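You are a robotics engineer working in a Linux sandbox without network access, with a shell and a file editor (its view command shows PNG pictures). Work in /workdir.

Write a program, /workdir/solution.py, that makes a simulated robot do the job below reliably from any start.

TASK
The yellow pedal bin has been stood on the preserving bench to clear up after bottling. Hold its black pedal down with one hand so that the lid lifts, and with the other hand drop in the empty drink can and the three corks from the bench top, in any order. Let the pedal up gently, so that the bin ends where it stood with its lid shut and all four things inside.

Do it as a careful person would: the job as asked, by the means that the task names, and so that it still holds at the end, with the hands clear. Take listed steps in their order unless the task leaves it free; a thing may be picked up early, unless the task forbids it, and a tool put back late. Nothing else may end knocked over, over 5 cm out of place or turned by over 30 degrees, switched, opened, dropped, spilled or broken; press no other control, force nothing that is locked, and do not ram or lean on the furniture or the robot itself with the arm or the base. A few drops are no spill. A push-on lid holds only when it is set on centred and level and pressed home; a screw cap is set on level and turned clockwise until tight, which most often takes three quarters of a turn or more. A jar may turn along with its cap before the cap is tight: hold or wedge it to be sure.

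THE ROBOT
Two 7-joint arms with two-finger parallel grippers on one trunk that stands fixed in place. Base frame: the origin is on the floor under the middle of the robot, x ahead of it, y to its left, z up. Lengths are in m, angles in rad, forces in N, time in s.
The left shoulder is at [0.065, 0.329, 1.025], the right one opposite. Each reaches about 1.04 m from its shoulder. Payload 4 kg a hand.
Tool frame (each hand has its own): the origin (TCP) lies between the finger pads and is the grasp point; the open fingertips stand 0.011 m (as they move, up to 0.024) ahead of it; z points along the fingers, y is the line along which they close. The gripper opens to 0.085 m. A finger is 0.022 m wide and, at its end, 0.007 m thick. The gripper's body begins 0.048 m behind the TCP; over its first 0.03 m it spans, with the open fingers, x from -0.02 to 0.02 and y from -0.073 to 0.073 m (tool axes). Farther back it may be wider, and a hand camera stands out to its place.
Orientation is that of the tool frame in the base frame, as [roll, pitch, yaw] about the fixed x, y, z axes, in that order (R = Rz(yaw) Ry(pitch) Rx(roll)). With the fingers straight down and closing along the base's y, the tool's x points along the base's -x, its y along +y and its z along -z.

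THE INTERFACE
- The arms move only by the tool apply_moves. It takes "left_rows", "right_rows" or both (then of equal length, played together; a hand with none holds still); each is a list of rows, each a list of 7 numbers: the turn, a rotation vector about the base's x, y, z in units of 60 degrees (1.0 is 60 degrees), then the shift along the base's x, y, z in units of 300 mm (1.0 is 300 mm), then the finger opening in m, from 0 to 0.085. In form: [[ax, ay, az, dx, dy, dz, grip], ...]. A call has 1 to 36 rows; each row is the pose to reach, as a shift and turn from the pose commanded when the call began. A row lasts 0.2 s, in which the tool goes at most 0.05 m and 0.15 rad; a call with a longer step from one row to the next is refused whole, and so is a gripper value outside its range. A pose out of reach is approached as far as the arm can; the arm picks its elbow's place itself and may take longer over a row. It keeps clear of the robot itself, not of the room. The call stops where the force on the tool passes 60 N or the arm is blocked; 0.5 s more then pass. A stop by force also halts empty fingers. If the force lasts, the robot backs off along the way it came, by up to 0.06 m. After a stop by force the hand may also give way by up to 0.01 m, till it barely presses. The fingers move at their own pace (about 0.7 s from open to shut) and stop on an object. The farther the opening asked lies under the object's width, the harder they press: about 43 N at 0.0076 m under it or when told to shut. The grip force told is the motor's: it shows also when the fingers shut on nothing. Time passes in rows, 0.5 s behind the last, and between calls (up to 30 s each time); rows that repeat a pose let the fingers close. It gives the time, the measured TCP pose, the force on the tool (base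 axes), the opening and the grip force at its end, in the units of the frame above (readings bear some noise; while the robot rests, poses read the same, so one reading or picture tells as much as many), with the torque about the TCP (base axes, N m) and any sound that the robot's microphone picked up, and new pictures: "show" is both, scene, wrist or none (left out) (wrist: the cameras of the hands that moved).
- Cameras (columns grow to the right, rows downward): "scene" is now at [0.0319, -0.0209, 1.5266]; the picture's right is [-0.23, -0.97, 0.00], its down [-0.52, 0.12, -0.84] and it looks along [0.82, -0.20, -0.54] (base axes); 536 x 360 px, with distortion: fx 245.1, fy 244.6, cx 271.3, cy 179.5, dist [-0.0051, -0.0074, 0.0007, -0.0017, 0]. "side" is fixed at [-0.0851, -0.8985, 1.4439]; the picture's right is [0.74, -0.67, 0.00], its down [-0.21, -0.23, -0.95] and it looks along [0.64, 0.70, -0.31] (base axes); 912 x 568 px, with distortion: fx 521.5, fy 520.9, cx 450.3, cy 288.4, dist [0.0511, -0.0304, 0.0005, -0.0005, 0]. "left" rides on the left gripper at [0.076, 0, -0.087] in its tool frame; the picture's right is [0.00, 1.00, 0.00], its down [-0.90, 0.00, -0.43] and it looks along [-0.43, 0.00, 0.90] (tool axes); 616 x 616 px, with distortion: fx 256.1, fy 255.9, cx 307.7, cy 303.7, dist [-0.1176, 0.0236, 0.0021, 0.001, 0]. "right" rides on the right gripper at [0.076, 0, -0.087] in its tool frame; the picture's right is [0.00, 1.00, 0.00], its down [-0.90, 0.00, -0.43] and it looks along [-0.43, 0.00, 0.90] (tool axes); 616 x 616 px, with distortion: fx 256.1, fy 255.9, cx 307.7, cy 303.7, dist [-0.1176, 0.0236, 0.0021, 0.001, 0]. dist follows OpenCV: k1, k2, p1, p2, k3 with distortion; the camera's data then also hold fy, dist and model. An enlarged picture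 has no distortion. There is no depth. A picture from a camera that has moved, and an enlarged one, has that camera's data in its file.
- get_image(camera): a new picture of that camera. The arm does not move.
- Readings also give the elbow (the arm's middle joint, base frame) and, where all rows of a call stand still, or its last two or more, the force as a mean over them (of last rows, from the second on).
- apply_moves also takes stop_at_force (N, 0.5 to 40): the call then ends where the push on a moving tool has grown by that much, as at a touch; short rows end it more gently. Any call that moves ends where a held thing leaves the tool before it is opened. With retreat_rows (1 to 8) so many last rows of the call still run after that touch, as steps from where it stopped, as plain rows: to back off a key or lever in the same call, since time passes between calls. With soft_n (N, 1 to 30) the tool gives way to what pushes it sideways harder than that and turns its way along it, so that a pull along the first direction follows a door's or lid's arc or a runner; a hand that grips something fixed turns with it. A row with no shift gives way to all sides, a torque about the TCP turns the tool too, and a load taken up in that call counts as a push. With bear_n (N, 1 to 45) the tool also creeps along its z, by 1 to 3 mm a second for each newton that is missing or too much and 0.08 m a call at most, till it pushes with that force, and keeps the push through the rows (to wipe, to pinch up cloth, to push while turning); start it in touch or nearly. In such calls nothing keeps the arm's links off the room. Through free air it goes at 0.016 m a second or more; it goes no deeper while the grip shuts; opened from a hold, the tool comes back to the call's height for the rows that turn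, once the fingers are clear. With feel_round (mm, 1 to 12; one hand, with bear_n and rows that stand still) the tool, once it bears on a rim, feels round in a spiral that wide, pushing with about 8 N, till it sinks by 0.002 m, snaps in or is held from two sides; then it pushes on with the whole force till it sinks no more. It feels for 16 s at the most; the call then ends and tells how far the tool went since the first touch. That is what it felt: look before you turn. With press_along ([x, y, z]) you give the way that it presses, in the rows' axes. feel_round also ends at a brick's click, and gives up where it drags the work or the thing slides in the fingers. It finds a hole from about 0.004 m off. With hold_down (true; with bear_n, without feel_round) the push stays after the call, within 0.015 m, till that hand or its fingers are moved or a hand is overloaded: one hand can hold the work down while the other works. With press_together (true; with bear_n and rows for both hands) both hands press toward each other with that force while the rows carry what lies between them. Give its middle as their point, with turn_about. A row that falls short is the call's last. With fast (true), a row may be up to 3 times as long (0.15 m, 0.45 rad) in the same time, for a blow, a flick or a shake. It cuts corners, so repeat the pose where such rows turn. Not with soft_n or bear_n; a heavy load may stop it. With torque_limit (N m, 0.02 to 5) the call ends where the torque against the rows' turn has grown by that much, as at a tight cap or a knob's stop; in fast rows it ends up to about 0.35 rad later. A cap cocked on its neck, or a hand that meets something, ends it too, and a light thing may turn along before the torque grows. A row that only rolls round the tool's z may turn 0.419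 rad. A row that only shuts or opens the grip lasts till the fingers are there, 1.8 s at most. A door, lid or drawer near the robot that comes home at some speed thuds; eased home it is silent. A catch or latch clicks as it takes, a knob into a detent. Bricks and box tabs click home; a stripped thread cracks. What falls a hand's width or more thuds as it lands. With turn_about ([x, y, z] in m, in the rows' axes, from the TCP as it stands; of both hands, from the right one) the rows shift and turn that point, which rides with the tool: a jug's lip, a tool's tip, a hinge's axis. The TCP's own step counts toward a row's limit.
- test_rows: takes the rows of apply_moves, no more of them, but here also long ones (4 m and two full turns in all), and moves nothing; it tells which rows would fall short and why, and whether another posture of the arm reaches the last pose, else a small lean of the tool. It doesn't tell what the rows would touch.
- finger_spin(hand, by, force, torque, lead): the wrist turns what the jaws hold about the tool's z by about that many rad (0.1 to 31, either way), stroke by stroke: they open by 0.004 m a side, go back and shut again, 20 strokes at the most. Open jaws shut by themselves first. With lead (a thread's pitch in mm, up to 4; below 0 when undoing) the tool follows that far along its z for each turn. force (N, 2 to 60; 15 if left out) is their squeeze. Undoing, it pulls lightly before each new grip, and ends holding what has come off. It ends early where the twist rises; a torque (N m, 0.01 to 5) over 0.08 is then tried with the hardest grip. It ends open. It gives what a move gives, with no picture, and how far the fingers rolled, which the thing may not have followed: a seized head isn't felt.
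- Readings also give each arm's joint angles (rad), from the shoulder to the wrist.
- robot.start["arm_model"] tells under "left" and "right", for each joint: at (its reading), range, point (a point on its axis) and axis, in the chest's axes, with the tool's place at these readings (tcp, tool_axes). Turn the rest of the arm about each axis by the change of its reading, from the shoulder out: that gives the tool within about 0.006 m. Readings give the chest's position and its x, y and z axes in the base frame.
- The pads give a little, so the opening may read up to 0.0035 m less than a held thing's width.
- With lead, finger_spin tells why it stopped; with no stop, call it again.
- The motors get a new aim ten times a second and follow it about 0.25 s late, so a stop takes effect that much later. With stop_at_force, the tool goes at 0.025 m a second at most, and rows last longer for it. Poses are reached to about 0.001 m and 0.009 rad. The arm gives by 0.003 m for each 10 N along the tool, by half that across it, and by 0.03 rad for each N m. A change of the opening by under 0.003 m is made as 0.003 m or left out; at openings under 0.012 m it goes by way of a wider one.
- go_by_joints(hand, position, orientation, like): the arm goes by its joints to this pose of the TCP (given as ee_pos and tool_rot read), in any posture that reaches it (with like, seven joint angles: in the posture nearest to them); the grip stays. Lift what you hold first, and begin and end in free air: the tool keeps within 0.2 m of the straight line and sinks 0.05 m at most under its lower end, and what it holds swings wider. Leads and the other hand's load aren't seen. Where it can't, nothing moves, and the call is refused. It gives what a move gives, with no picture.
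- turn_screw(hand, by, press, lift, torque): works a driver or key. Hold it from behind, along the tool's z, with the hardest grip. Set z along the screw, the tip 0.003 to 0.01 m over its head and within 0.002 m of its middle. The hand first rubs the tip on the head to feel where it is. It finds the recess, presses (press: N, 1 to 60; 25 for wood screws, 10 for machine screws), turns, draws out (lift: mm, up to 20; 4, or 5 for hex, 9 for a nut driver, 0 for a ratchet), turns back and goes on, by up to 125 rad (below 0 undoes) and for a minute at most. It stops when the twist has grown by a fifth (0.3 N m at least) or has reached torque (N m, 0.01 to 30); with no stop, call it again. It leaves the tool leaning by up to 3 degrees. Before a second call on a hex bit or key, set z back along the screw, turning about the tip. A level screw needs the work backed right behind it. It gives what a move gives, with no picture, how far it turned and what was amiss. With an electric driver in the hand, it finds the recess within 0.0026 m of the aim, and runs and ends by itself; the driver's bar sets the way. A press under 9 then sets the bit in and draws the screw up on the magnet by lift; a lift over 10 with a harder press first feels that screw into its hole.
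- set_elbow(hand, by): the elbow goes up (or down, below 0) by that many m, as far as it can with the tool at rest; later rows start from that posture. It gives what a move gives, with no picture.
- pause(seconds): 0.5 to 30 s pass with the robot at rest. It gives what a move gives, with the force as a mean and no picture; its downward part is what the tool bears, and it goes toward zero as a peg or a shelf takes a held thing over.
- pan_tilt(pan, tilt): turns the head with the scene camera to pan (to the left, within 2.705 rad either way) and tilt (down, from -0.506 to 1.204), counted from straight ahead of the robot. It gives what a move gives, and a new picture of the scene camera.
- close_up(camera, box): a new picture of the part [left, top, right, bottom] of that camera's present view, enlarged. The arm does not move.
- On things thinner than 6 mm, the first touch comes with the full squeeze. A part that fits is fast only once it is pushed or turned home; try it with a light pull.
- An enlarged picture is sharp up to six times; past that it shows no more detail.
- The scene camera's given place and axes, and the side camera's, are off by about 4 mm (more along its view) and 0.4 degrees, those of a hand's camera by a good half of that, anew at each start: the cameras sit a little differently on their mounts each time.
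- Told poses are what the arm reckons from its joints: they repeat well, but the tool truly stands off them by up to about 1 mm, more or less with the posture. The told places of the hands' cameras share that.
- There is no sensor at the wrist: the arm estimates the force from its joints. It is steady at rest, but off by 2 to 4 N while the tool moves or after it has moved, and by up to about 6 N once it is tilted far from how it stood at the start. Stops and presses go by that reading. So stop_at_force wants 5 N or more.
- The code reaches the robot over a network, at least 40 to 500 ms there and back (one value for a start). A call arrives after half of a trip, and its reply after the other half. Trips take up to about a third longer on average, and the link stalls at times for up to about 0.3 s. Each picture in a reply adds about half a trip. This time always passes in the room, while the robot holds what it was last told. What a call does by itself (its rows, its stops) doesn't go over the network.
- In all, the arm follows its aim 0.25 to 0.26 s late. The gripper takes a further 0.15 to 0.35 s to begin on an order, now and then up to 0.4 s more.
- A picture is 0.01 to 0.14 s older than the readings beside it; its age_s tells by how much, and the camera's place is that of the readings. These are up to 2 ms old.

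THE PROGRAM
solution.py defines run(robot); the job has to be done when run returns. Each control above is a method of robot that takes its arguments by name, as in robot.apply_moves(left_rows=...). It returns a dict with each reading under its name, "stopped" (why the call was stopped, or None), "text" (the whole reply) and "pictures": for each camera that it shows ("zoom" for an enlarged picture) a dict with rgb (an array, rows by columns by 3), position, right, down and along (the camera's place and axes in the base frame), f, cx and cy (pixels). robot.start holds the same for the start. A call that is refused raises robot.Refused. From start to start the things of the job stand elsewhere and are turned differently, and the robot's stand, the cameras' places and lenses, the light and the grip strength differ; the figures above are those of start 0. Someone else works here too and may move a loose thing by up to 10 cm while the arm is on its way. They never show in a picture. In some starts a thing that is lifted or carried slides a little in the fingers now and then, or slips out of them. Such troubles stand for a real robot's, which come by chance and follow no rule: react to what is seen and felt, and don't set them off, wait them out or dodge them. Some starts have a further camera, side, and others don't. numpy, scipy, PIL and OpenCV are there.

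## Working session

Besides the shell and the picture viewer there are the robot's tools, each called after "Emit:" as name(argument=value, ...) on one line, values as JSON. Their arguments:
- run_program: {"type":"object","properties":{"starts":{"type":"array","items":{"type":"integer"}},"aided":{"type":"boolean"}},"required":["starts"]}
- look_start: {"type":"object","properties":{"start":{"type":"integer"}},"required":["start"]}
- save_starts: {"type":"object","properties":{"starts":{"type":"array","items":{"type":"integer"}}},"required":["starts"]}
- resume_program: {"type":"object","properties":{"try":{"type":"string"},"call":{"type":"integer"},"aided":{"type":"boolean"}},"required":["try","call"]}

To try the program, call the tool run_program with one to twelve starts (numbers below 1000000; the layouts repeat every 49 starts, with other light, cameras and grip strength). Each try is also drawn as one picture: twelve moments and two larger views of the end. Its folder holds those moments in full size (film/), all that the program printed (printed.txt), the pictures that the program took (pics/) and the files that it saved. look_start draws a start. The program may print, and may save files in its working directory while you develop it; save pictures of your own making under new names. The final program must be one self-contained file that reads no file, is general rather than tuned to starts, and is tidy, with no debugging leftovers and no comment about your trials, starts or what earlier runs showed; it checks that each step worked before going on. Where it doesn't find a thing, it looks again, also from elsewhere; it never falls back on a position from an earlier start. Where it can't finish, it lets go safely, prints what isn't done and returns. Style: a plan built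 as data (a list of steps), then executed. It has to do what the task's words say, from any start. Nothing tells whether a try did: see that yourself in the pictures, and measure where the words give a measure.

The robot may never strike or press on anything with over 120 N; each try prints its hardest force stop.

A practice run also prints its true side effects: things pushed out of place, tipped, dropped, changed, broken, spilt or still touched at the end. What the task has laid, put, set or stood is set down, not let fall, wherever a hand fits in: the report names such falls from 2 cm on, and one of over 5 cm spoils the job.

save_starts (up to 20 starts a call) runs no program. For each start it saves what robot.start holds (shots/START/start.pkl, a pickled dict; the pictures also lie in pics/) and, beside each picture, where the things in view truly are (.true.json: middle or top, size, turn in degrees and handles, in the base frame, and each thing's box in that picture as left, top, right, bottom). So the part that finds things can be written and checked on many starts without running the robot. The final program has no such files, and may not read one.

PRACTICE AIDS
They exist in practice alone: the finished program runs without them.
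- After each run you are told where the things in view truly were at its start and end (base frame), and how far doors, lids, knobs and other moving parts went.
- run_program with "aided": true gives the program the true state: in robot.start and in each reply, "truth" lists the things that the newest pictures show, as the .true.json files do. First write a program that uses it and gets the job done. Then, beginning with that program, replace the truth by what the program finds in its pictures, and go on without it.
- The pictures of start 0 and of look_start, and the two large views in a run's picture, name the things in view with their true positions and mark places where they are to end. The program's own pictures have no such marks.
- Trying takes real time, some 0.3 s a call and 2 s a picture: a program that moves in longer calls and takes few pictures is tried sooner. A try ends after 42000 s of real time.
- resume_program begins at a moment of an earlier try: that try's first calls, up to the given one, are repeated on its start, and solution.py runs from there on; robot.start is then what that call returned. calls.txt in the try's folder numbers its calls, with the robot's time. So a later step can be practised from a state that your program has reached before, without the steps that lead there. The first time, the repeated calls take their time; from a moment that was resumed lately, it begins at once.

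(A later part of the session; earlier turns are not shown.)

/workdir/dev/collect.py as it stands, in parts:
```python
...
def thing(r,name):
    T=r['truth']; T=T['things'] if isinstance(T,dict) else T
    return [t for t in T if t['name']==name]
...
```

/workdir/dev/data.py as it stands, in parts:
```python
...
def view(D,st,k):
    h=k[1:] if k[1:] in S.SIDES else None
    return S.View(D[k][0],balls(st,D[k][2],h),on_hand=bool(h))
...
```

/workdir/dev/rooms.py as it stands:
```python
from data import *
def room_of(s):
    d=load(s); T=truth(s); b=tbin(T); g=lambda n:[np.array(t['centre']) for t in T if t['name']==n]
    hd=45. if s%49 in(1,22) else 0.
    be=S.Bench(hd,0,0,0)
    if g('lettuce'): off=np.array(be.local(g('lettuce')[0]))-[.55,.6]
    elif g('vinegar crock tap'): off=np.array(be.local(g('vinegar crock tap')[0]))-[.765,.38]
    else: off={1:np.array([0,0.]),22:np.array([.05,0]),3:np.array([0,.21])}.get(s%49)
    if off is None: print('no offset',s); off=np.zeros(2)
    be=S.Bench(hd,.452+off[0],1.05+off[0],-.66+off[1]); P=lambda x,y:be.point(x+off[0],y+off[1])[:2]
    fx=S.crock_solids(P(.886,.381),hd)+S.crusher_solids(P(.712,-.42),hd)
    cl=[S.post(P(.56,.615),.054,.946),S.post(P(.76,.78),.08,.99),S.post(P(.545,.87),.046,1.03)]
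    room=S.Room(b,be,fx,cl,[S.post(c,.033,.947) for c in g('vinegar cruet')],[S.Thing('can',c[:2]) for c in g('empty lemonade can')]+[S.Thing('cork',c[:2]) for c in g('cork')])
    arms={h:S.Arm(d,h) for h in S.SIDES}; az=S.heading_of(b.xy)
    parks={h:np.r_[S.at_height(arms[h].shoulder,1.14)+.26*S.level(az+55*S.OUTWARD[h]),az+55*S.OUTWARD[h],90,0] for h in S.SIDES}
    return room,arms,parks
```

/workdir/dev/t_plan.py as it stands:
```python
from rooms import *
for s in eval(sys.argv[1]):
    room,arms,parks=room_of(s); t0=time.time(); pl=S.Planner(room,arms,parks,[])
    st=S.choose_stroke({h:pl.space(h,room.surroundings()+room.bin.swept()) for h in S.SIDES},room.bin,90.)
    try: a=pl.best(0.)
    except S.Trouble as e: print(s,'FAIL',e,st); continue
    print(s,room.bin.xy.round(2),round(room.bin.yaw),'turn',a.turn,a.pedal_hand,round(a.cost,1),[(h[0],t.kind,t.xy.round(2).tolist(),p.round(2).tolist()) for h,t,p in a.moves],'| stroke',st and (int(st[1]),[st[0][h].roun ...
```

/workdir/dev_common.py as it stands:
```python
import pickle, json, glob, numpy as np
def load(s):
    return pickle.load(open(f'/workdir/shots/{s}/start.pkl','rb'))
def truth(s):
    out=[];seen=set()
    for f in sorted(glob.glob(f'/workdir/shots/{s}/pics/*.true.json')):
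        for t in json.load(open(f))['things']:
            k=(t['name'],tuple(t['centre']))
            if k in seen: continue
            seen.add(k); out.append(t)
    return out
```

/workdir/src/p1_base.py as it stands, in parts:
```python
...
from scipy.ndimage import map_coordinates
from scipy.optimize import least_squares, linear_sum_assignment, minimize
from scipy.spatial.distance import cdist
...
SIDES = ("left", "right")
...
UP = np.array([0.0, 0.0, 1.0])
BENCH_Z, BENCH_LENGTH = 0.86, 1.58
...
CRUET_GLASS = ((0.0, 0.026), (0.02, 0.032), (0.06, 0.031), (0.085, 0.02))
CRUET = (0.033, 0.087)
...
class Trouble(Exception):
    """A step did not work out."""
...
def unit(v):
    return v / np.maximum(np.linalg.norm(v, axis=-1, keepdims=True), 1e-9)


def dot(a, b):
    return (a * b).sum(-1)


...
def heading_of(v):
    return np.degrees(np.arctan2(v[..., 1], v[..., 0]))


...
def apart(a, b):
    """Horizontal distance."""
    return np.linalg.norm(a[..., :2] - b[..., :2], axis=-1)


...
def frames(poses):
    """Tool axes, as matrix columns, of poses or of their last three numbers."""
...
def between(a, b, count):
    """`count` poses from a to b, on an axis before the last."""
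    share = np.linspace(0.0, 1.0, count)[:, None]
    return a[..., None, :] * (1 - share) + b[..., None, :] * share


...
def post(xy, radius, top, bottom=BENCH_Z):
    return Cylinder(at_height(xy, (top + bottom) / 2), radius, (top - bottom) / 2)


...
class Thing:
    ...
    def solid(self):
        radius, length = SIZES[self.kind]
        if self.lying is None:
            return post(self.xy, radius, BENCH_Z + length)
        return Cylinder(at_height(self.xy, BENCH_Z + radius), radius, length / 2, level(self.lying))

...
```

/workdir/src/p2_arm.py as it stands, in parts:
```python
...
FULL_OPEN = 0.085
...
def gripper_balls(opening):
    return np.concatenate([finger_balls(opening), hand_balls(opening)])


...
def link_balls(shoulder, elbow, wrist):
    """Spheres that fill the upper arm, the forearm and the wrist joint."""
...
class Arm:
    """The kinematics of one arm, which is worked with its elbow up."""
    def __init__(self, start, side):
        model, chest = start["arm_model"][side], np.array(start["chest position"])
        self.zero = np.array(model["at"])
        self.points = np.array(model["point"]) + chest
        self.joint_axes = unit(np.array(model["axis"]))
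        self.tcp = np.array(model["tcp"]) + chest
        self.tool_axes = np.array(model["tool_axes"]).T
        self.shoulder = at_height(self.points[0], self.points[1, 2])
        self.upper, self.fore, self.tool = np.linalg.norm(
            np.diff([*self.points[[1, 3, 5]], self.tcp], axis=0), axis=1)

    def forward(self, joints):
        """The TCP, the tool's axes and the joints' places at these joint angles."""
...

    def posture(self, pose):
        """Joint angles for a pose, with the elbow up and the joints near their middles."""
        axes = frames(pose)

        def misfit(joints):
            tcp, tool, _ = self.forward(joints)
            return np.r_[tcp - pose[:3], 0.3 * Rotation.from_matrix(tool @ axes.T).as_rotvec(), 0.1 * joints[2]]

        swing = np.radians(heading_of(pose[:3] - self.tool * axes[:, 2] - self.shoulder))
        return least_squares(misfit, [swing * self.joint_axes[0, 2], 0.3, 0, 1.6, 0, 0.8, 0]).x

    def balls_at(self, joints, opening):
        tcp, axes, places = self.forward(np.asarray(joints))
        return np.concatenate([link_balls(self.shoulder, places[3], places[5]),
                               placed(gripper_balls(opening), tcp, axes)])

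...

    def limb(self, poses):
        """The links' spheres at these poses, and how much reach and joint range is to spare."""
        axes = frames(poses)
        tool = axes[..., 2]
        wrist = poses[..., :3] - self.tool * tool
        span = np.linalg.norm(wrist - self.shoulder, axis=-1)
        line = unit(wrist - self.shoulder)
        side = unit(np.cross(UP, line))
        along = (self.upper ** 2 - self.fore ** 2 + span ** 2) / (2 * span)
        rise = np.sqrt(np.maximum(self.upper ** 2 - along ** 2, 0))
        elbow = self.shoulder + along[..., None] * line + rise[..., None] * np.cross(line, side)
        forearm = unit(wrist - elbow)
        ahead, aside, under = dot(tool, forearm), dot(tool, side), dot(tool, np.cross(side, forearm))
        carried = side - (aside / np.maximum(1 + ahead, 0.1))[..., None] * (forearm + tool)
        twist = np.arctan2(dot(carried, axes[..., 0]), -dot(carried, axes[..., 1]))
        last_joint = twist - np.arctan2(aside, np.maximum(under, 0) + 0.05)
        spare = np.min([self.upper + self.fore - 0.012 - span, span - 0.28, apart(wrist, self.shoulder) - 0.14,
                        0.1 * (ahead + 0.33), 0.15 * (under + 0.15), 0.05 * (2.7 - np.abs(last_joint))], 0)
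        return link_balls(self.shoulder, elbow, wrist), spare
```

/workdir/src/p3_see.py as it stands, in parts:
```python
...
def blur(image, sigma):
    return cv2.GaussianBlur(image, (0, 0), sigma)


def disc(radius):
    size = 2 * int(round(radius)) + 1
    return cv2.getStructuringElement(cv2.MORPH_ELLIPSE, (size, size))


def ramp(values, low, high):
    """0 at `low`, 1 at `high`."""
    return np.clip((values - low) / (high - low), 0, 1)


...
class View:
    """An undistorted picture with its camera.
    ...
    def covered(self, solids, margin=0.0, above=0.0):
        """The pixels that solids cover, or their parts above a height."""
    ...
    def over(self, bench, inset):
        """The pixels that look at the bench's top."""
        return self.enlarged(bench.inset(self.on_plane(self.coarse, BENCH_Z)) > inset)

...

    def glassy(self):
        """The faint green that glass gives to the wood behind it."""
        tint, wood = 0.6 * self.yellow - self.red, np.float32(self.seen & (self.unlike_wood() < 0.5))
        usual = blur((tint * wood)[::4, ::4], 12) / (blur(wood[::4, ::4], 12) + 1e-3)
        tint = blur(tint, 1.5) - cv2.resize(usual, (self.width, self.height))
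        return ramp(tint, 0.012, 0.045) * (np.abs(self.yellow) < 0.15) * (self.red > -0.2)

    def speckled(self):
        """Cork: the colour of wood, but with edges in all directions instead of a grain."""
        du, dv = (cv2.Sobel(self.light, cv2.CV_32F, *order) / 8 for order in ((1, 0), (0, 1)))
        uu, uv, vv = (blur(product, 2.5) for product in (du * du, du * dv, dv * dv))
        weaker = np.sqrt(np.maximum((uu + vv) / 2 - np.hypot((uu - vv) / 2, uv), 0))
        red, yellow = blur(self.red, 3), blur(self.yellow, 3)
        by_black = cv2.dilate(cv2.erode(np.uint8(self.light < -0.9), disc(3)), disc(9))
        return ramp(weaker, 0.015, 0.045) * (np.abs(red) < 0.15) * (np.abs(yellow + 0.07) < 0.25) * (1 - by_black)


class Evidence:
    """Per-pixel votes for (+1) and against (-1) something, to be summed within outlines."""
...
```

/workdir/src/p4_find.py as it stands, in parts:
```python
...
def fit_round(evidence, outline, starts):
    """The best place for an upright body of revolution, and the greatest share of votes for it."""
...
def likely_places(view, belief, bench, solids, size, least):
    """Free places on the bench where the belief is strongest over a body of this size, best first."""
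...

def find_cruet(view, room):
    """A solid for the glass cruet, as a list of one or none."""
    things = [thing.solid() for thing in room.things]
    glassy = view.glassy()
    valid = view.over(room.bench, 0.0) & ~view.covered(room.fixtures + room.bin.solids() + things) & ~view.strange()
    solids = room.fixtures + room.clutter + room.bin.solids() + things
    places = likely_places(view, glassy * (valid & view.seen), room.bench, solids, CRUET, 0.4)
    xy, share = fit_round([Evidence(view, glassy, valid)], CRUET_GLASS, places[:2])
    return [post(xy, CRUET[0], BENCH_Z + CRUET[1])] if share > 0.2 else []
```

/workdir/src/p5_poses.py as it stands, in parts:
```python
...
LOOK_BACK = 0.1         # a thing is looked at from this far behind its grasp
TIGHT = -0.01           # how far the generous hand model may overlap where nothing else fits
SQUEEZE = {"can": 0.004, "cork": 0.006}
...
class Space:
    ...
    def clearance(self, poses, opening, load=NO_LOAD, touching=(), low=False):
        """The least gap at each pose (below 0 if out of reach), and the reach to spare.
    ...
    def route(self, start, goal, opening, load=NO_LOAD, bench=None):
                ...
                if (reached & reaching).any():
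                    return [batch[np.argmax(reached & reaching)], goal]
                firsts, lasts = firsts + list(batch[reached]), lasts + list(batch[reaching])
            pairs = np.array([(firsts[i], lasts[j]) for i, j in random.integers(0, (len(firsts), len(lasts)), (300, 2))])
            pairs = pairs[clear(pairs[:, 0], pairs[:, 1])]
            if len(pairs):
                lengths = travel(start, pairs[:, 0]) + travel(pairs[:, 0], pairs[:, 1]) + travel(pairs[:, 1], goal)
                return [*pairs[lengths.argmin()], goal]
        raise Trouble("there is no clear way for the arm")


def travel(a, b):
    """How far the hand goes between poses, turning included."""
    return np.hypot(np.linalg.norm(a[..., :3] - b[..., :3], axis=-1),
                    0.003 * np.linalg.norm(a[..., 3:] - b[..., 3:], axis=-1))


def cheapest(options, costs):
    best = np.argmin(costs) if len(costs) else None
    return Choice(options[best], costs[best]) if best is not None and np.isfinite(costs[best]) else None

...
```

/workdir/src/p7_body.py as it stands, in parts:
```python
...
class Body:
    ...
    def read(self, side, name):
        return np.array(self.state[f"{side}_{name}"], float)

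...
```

```bash
cd /workdir && python3 - <<'E'
import re
p='src/p3_see.py'; s=open(p).read()
a=s.index('    def glassy(self):'); b=s.index('    def speckled(self):')
s=s[:a]+'''    def woody(self):
        """Wood, also in shadow or behind glass, unless it is overexposed."""
        like = (np.abs(self.yellow) < 0.2) & (np.abs(self.red + 0.04) < 0.16) & (self.light > -0.8)
        return cv2.erode(np.uint8(like & self.seen & (self.rgb[..., 0] < 250)), disc(3)) > 0

    def glassy(self):
        """The faint green that glass gives to the wood behind it."""
        tint, wood = 0.6 * self.yellow - self.red, np.float32(self.woody())
        usual = blur((tint * wood)[::4, ::4], 15) / (blur(wood[::4, ::4], 15) + 1e-3)
        return ramp(blur(tint, 2) - cv2.resize(usual, (self.width, self.height)), 0.004, 0.024) * wood

'''+s[b:]
open(p,'w').write(s)
p='src/p4_find.py'; s=open(p).read()
a=s.index('def find_cruet(')
s=s[:a]+'''def find_cruet(view, room):
    """A solid for the glass cruet, as a list of one or none."""
    solids = room.fixtures + room.bin.solids() + [thing.solid() for thing in room.things]
    glassy, valid = view.glassy(), view.over(room.bench, 0.0) & ~view.covered(solids) & view.woody()
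    places = likely_places(view, glassy * valid, room.bench, solids, CRUET, 0.3)
    xy, share = fit_round([Evidence(view, glassy, valid)], CRUET_GLASS, places[:3])
    return [post(xy, CRUET[0], BENCH_Z + CRUET[1])] if share > 0.42 else []
'''
open(p,'w').write(s)
E
cd dev; cat > t_cru3.py <<'E'
from data import *
from S import *
from rooms import room_of
rows=[]
for s,name,kind,p,bl,room,c in pickle.load(open('views.pkl','rb')):
    if kind!='head': continue
    v=View(p,bl); tr=room_of(s)[0]
    f=find_cruet(v,room)
    def err(t): 
        e=min((t.xy-u.xy for u in tr.things if u.kind==t.kind),key=np.linalg.norm); return e*1000
    near=lambda xy:min((t for t in room.things if np.linalg.norm(err(t))<40),key=lambda t:apart(t.xy,xy))
    line=f'{s} '
    if f and c is not None:
        e=(f[0].centre[:2]-c)*1000; t=near(c); line+=f'cruet {e.round()} thing {err(t).round()} {t.kind} d={apart(t.xy,c):.2f}'; rows.append([*e,*(e-err(t))])
    else: line+=f'cruet {f}'
    k=[x for x in room.fixtures if isinstance(x,Cylinder)]
    if k:
        e=(k[0].centre-tr.fixtures[0].centre)[:2]*1000; t=near(k[0].centre); line+=f' | crock {e.round()} thing {err(t).round()} d={apart(t.xy,k[0].centre):.2f}'
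    print(line,'| bin',((room.bin.xy-tr.bin.xy)*1000).round())
print(np.mean(rows,0),np.std(rows,0))
E
python3 t_cru3.py
```

```text
0 cruet [10.  4.] thing [5. 0.] cork d=0.24 | crock [8. 5.] thing [5. 0.] d=0.51 | bin [6. 1.]
2 cruet [8. 4.] thing [6. 2.] cork d=0.16 | crock [5. 1.] thing [1. 1.] d=0.21 | bin [4. 1.]
3 cruet [ 8. 11.] thing [3. 7.] cork d=0.07 | crock [9. 2.] thing [3. 7.] d=0.42 | bin [1. 4.]
4 cruet [2. 7.] thing [-3.  4.] cork d=0.07 | crock [2. 5.] thing [-3.  4.] d=0.29 | bin [-2.  1.]
5 cruet [17. -3.] thing [14. -7.] cork d=0.18 | crock [18. -4.] thing [14. -7.] d=0.51 | bin [14. -9.]
6 cruet [9. 1.] thing [ 5. -2.] cork d=0.08 | crock [-21. -22.] thing [ 5. -2.] d=0.36 | bin [ 3. -1.]
7 cruet [8. 1.] thing [ 1. -0.] cork d=0.10 | crock [ 3. -2.] thing [-0. -1.] d=0.32 | bin [-0. -2.]
8 cruet [11.  7.] thing [4. 6.] cork d=0.10 | crock [12.  6.] thing [4. 6.] d=0.42 | bin [4. 1.]
9 cruet [4. 1.] thing [0. 1.] cork d=0.10 | crock [-0. -0.] thing [0. 1.] d=0.29 | bin [-3. -2.]
10 cruet [16.  7.] thing [8. 3.] cork d=0.07 | crock [20. 11.] thing [11.  5.] d=0.36 | bin [14.  0.]
11 cruet [3. 6.] thing [-5.  1.] cork d=0.12 | crock [0. 4.] thing [-5.  1.] d=0.33 | bin [-2.  1.]
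12 cruet [ 6. 12.] thing [1. 5.] cork d=0.13 | crock [ 4. 11.] thing [4. 9.] d=0.36 | bin [4. 8.]
22 cruet [ 1. -2.] thing [-3. -4.] cork d=0.14 | bin [-7. -5.]
0 cruet [9. 3.] thing [4. 0.] cork d=0.24 | crock [7. 5.] thing [4. 0.] d=0.51 | bin [5. 1.]
2 cruet [8. 5.] thing [3. 3.] cork d=0.16 | crock [6. 3.] thing [2. 2.] d=0.21 | bin [4. 2.]
5 cruet [19. -2.] thing [12. -5.] cork d=0.18 | crock [21. -0.] thing [12. -5.] d=0.52 | bin [15. -8.]
9 cruet [5. 3.] thing [-0.  1.] cork d=0.10 | crock [1. 1.] thing [-0.  1.] d=0.29 | bin [-3. -2.]
1 cruet [] | bin [0. 7.]
19 cruet [21. 13.] thing [15.  7.] cork d=0.13 | crock [27. 12.] thing [22.  9.] d=0.12 | bin [13.  2.]
33 cruet [0. 7.] thing [-5.  7.] cork d=0.13 | crock [-5.  9.] thing [-5.  7.] d=0.39 | bin [-3.  8.]
35 cruet [15.  7.] thing [9. 3.] cork d=0.11 | crock [17.  5.] thing [14.  2.] d=0.28 | bin [11. -2.]
36 cruet [15.  8.] thing [7. 4.] cork d=0.08 | crock [14.  6.] thing [7. 4.] d=0.21 | bin [11.  0.]
4 cruet [3. 9.] thing [-3.  5.] cork d=0.07 | crock [4. 7.] thing [-3.  5.] d=0.29 | bin [-1.  2.]
45 cruet [3. 2.] thing [-2. -2.] cork d=0.18 | crock [-4. -4.] thing [-5. -4.] d=0.32 | bin [-5. -2.]
6 cruet [9. 1.] thing [ 4. -3.] cork d=0.08 | bin [ 3. -1.]
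[8.717 4.629 5.374 3.119] [5.676 4.178 1.482 1.672]
```

```bash
cd /workdir/dev; cat > t_ik.py <<'E'
from data import *
from S import *
for s in (0,33,1):
  d=load(s)
  for h in SIDES:
    a=Arm(d,h); print(s,h,a.joint_axes[0], [round(float(x),2) for x in d['arm_model'][h]['range'][3]])
    for p in ([.6,.2,1.0,20,40,0],[.6,-.2,1.2,-40,10,30]):
        p=np.array(p,float); J=a.posture(p)
        axes=frames(p); tool=axes[:,2]; wrist=p[:3]-a.tool*tool; span=np.linalg.norm(wrist-a.shoulder); line=unit(wrist-a.shoulder); side=unit(np.cross(UP,line))
        along=(a.upper**2-a.fore**2+span**2)/(2*span); rise=np.sqrt(a.upper**2-along**2); elbow=a.shoulder+along*line+rise*np.cross(line,side)
        upper=unit(elbow-a.shoulder); fore=unit(wrist-elbow)
        ahead,aside,under=dot(tool,fore),dot(tool,side),dot(tool,np.cross(side,fore))
        carried=side-aside/(1+ahead)*(fore+tool); twist=np.arctan2(dot(carried,axes[:,0]),-dot(carried,axes[:,1]))
        j5=np.arctan2(aside,under)
        print('   ',J.round(2),np.array([np.radians(heading_of(line)),np.arctan2(dot(np.cross(UP,upper),side),upper[2]),0,np.arccos(dot(upper,fore)),j5,np.arccos(ahead),twist-j5]).round(2))
E
python3 t_ik.py
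```

```text
0 left [ 0.  0. -1.] [0.03, 2.53]
    [ 0.58  0.37  0.    1.96  1.33  0.69 -1.98] [-0.59  0.37  0.    1.96  1.33  0.69 -0.68]
    [ 0.82  0.44 -0.    1.64 -0.37 -0.35  0.85] [-0.83  0.44  0.    1.64  2.76  0.35 -3.24]
0 right [0. 0. 1.] [0.03, 2.53]
    [ 0.95  0.7  -0.    1.35  1.01  0.54 -1.35] [ 0.96  0.7   0.    1.35 -1.01  0.54  0.66]
    [ 0.81  0.43  0.    1.66 -1.69 -1.43  0.55] [ 0.82  0.43  0.    1.66 -1.45  1.44  0.3 ]
33 left [ 0.  0. -1.] [0.03, 2.53]
    [ 0.58  0.37 -0.    1.96  1.33  0.69 -1.98] [-0.59  0.37  0.    1.96  1.33  0.69 -0.68]
    [ 0.83  0.44  0.    1.64 -0.37 -0.35  0.85] [-0.83  0.44  0.    1.64  2.76  0.35 -3.24]
33 right [0. 0. 1.] [0.03, 2.53]
    [ 0.95  0.7  -0.    1.35  1.01  0.54 -1.36] [ 0.96  0.7   0.    1.36 -1.01  0.54  0.66]
    [ 0.81  0.43 -0.    1.66 -1.69 -1.43  0.55] [ 0.82  0.43  0.    1.66 -1.45  1.44  0.3 ]
1 left [ 0.  0. -1.] [0.03, 2.53]
    [ 0.58  0.37 -0.    1.96  1.33  0.69 -1.98] [-0.59  0.37  0.    1.96  1.33  0.69 -0.68]
    [ 0.83  0.44 -0.    1.64 -0.37 -0.35  0.85] [-0.83  0.44  0.    1.64  2.76  0.35 -3.24]
1 right [0. 0. 1.] [0.03, 2.53]
    [ 0.95  0.7   0.    1.35  1.01  0.54 -1.35] [ 0.96  0.7   0.    1.36 -1.01  0.54  0.66]
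    [ 0.81  0.42 -0.    1.66 -1.69 -1.43  0.55] [ 0.82  0.42  0.    1.66 -1.45  1.44  0.3 ]
```

```bash
cd /workdir && python3 - <<'E'
p='src/p2_arm.py'; s=open(p).read()
a=s.index('    def posture(self, pose):'); b=s.index('    def balls_at(')
s=s[:a]+s[b:]
a=s.index('    def limb(self, poses):')
s=s[:a]+'''    def solve(self, poses):
        """The joint angles, the elbow and the wrist at these poses, and how much reach and range is to spare."""
        axes = frames(poses)
        tool = axes[..., 2]
        wrist = poses[..., :3] - self.tool * tool
        span = np.linalg.norm(wrist - self.shoulder, axis=-1)
        line = unit(wrist - self.shoulder)
        side = unit(np.cross(UP, line))
        along = (self.upper ** 2 - self.fore ** 2 + span ** 2) / (2 * span)
        rise = np.sqrt(np.maximum(self.upper ** 2 - along ** 2, 0))
        elbow = self.shoulder + along[..., None] * line + rise[..., None] * np.cross(line, side)
        upper, fore = unit(elbow - self.shoulder), unit(wrist - elbow)
        ahead, aside, under = dot(tool, fore), dot(tool, side), dot(tool, np.cross(side, fore))
        carried = side - (aside / np.maximum(1 + ahead, 0.1))[..., None] * (fore + tool)
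        twist, bend = np.arctan2(dot(carried, axes[..., 0]), -dot(carried, axes[..., 1])), np.arctan2(aside, under)
        sense = self.joint_axes[0, 2]
        joints = np.stack([sense * np.radians(heading_of(line)), np.arctan2(dot(np.cross(UP, upper), side), upper[..., 2]),
                           0 * span, np.arccos(dot(upper, fore).clip(-1, 1)), -sense * bend,
                           np.arccos(ahead.clip(-1, 1)), sense * (twist + bend)], -1)
        to_wrist_flip = np.hypot(aside, np.maximum(under, 0)) - 0.05
        spare = np.min([self.upper + self.fore - 0.012 - span, apart(wrist, self.shoulder) - 0.14,
                        0.3 * to_wrist_flip, 0.12 * (self.limits - 0.12 - np.abs(joints)).min(-1)], 0)
        return joints, elbow, wrist, spare

    def posture(self, pose):
        return self.solve(pose)[0]

    def limb(self, poses):
        """The links' spheres at these poses, and how much is to spare."""
        _, elbow, wrist, spare = self.solve(poses)
        return link_balls(self.shoulder, elbow, wrist), spare

    def straying(self, joints, goal, middle):
        """How far from its middle pose the hand passes when the joints go evenly to a goal."""
        passed, meant = (self.balls_at(j, FULL_OPEN)[-len(gripper_balls(0.0)):]
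                         for j in ((joints + self.posture(goal)) / 2, self.posture(middle)))
        return np.linalg.norm(passed - meant, axis=1).max()
'''
s=s.replace('''        self.points = np.array(model["point"]) + chest
''','''        self.limits = np.array(model["range"])[:, 1]
        self.points = np.array(model["point"]) + chest
''')
open(p,'w').write(s)
p='src/p1_base.py'; s=open(p).read()
s=s.replace('least_squares, ','')
open(p,'w').write(s)
p='src/p5_poses.py'; s=open(p).read()
s=s.replace('''        raise Trouble("there is no clear way for the arm")
''','''        raise Trouble("there is no clear way for the arm")

    def hop(self, joints, start, goal, opening, load):
        """The farthest pose on a straight leg that the joints can go to evenly without straying into anything."""
        while travel(start, goal) > 0.025:
            gap = self.clearance(between(start, goal, 7)[1:-1], opening, load)[0].min()
            if (self.arm.straying(joints, goal, (start + goal) / 2) < np.clip(0.5 * gap, 0.003, 0.03)
                    and travel(start, goal) < LONGEST_HOP):
                break
            goal = start + 0.75 * (goal - start)
        return goal
''')
s=s.replace('''TIGHT = -0.01 ''','''LONGEST_HOP = 0.35
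TIGHT = -0.01 ''')
open(p,'w').write(s)
E
cd dev; cat > t_ik.py <<'E'
from data import *
from S import *
rng=np.random.default_rng(0)
for h in SIDES:
    a=Arm(load(33),h); P=rng.uniform([.2,-.7,.9,-120,-10,-90],[1,.7,1.4,120,90,90],(4000,6)); J,e,w,sp=a.solve(P); E=[]
    for p,j in zip(P[sp>0],J[sp>0]):
        t,ax,_=a.forward(j); E.append([np.linalg.norm(t-p[:3]),Rotation.from_matrix(ax@frames(p).T).magnitude()])
    print(h,len(E),np.max(E,0))
E
python3 t_ik.py; (timeout 550 python3 t_plan.py "range(0,49,2)" > /tmp/p0.txt & timeout 550 python3 t_plan.py "range(1,49,2)" > /tmp/p1.txt; wait); sort -n /tmp/p0.txt /tmp/p1.txt | cut -c1-250
```

```text
left 1070 [0.002 0.   ]
right 1081 [0.001 0.   ]
0 [0.81 0.07] 131 turn 0.0 left 1.2 [] | stroke  1
1 [0.54 0.41] 61 turn 135.0 right 10.2 [] | stroke (45, [[97.41, 1.0, -27.59, 26.0], [-87.59, 1.0, 87.41, 26.0]]) 12
2 [ 0.82 -0.11] -165 turn 0.0 right 3.5 [('r', 'can', [0.5, -0.31], [0.52, -0.03])] | stroke  8
3 [0.87 0.11] 62 turn 30.0 left 5.2 [] | stroke (45, [[72.04, 0.96, -42.96, 14.0], [-122.96, 0.96, 34.54, 26.0]]) 2
4 [0.86 0.16] -10 turn -60.0 right 6.2 [] | stroke (20, [[115.22, 0.96, -17.28, 26.0], [-84.78, 0.96, 52.72, 14.0]]) 2
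5 [ 0.81 -0.15] -101 turn 0.0 right 1.3 [] | stroke  1
6 [0.73 0.18] -4 turn -60.0 right 8.9 [('r', 'can', [0.61, -0.2], [0.57, -0.06])] | stroke (45, [[83.52, 0.96, -58.98, 26.0], [-106.48, 0.96, 78.52, 26.0]]) 7
7 [0.9  0.05] -70 turn 0.0 right 4.7 [('r', 'can', [0.55, -0.56], [0.64, -0.15])] | stroke  2
8 [0.89 0.  ] 115 turn 0.0 left 1.9 [] | stroke  1
9 [0.86 0.04] 25 turn 75.0 left 8.4 [('l', 'cork', [0.6, 0.4], [0.52, 0.12])] | stroke (45, [[82.73, 0.96, -39.77, 26.0], [-107.27, 0.96, 52.73, 14.0]]) 6
10 [ 0.82 -0.09] -158 turn 0.0 right 7.2 [('l', 'cork', [0.58, -0.14], [0.57, 0.07]), ('r', 'can', [0.65, -0.32], [0.73, 0.19])] | stroke  10
11 [0.91 0.08] -139 turn 0.0 right 3.4 [('r', 'can', [0.59, -0.23], [0.52, -0.08])] | stroke  5
12 [0.83 0.08] -166 turn 0.0 right 3.4 [('l', 'can', [0.56, -0.06], [0.52, 0.08])] | stroke  4
13 [ 0.85 -0.13] -84 turn 0.0 right 4.3 [('r', 'can', [0.59, -0.43], [0.57, -0.29])] | stroke  2
14 [0.88 0.05] -64 turn 0.0 right 3.2 [] | stroke  1
15 [0.69 0.08] 160 turn 0.0 right 5.2 [('l', 'cork', [0.48, 0.05], [0.68, 0.44])] | stroke  6
16 [ 0.91 -0.11] 94 turn 0.0 left 3.5 [('l', 'cork', [0.75, 0.21], [0.64, 0.05])] | stroke  2
17 [ 0.7  -0.09] 77 turn 0.0 left 5.9 [('l', 'cork', [0.74, 0.25], [0.52, -0.33])] | stroke  4
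18 [ 0.82 -0.01] 66 turn 0.0 left 5.7 [('l', 'cork', [0.65, 0.35], [0.6, 0.19])] | stroke  4
19 [ 0.7  -0.01] -88 turn 0.0 right 7.8 [] | stroke  13
20 [ 0.87 -0.06] 98 turn 0.0 left 4.0 [('l', 'cork', [0.66, 0.26], [0.57, 0.02])] | stroke  2
21 [ 0.88 -0.03] -167 turn 0.0 right 7.1 [('l', 'cork', [0.66, -0.13], [0.57, -0.03]), ('r', 'can', [0.54, -0.4], [0.57, 0.33])] | stroke  9
22 [0.8  0.51] -135 turn 0.0 right 5.5 [('l', 'can', [0.58, 0.22], [0.49, 0.49])] | stroke  3
23 [ 0.92 -0.13] 161 turn 0.0 left 4.0 [('l', 'cork', [0.63, 0.08], [0.6, -0.09])] | stroke  4
24 [ 0.82 -0.11] 96 turn 0.0 left 1.9 [] | stroke  1
25 [0.87 0.02] -151 turn 0.0 right 1.9 [] | stroke  4
26 [ 0.85 -0.03] -98 turn 0.0 right 3.9 [('r', 'can', [0.53, -0.37], [0.52, -0.23])] | stroke  5
27 [0.88 0.  ] 51 turn 60.0 left 7.3 [] | stroke (45, [[80.07, 0.96, -34.93, 14.0], [-114.93, 0.96, 50.07, 26.0]]) 4
28 [0.82 0.02] 97 turn 0.0 left 3.9 [] | stroke  2
29 [ 0.93 -0.06] 125 turn 0.0 right 5.6 [('l', 'can', [0.65, -0.2], [0.73, 0.26])] | stroke  4
30 [ 0.92 -0.17] -131 turn 0.0 right 3.5 [('r', 'can', [0.6, -0.47], [0.57, -0.29])] | stroke  5
31 [ 0.92 -0.05] 141 turn 0.0 left 4.6 [] | stroke  3
32 [ 0.84 -0.13] -124 turn 0.0 right 4.3 [('r', 'can', [0.65, -0.55], [0.57, -0.25])] | stroke  5
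33 [ 0.92 -0.2 ] 30 turn 60.0 left 6.2 [] | stroke (30, [[73.0, 0.96, -47.0, 14.0], [-127.0, 0.96, 23.0, 26.0]]) 2
34 [ 0.84 -0.1 ] -62 turn -45.0 right 7.3 [('r', 'can', [0.55, -0.54], [0.52, -0.26])] | stroke (45, [[62.89, 0.96, -57.11, 26.0], [-137.11, 0.96, 35.39, 26.0]]) 6
35 [ 0.9  -0.07] 111 turn 0.0 left 6.6 [('l', 'cork', [0.77, 0.12], [0.64, 0.05])] | stroke  5
36 [ 0.94 -0.19] -89 turn -30.0 right 6.5 [] | stroke (20, [[78.75, 0.96, -38.75, 14.0], [-121.25, 0.96, 23.75, 14.0]]) 2
37 [ 0.73 -0.1 ] 69 turn 0.0 left 4.4 [('l', 'cork', [0.49, 0.47], [0.52, 0.14])] | stroke  2
38 [0.88 0.01] 145 turn 0.0 left 1.3 [] | stroke  1
39 [ 0.9  -0.17] 138 turn 0.0 right 6.3 [('r', 'can', [0.53, -0.39], [0.52, 0.07])] | stroke  5
40 [ 0.92 -0.09] -101 turn 0.0 right 2.1 [] | stroke  1
41 [0.89 0.05] 136 turn 0.0 left 1.6 [] | stroke  1
42 [ 0.92 -0.08] -56 turn -60.0 right 7.2 [] | stroke (40, [[75.13, 0.96, -39.87, 26.0], [-124.87, 0.96, 37.63, 26.0]]) 4
43 [ 0.94 -0.14] -69 turn -60.0 right 7.3 [] | stroke (20, [[76.62, 0.96, -43.38, 14.0], [-123.38, 0.96, 26.62, 26.0]]) 3
44 [0.85 0.04] -85 turn 0.0 right 2.3 [] | stroke  4
45 [ 0.7  -0.01] 2 turn -90.0 right 6.9 [] | stroke (45, [[79.27, 0.96, -73.23, 26.0], [-105.73, 0.96, 79.27, 26.0]]) 4
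46 [0.95 0.04] 168 turn 0.0 left 4.7 [('l', 'cork', [0.66, 0.28], [0.65, 0.0])] | stroke  5
47 [ 0.89 -0.1 ] -46 turn -60.0 right 5.3 [] | stroke (25, [[68.7, 0.96, -48.8, 14.0], [-126.3, 0.96, 21.2, 26.0]]) 2
48 [ 0.85 -0.05] -99 turn 0.0 right 3.7 [('r', 'can', [0.58, -0.52], [0.56, -0.21])] | stroke  4
```

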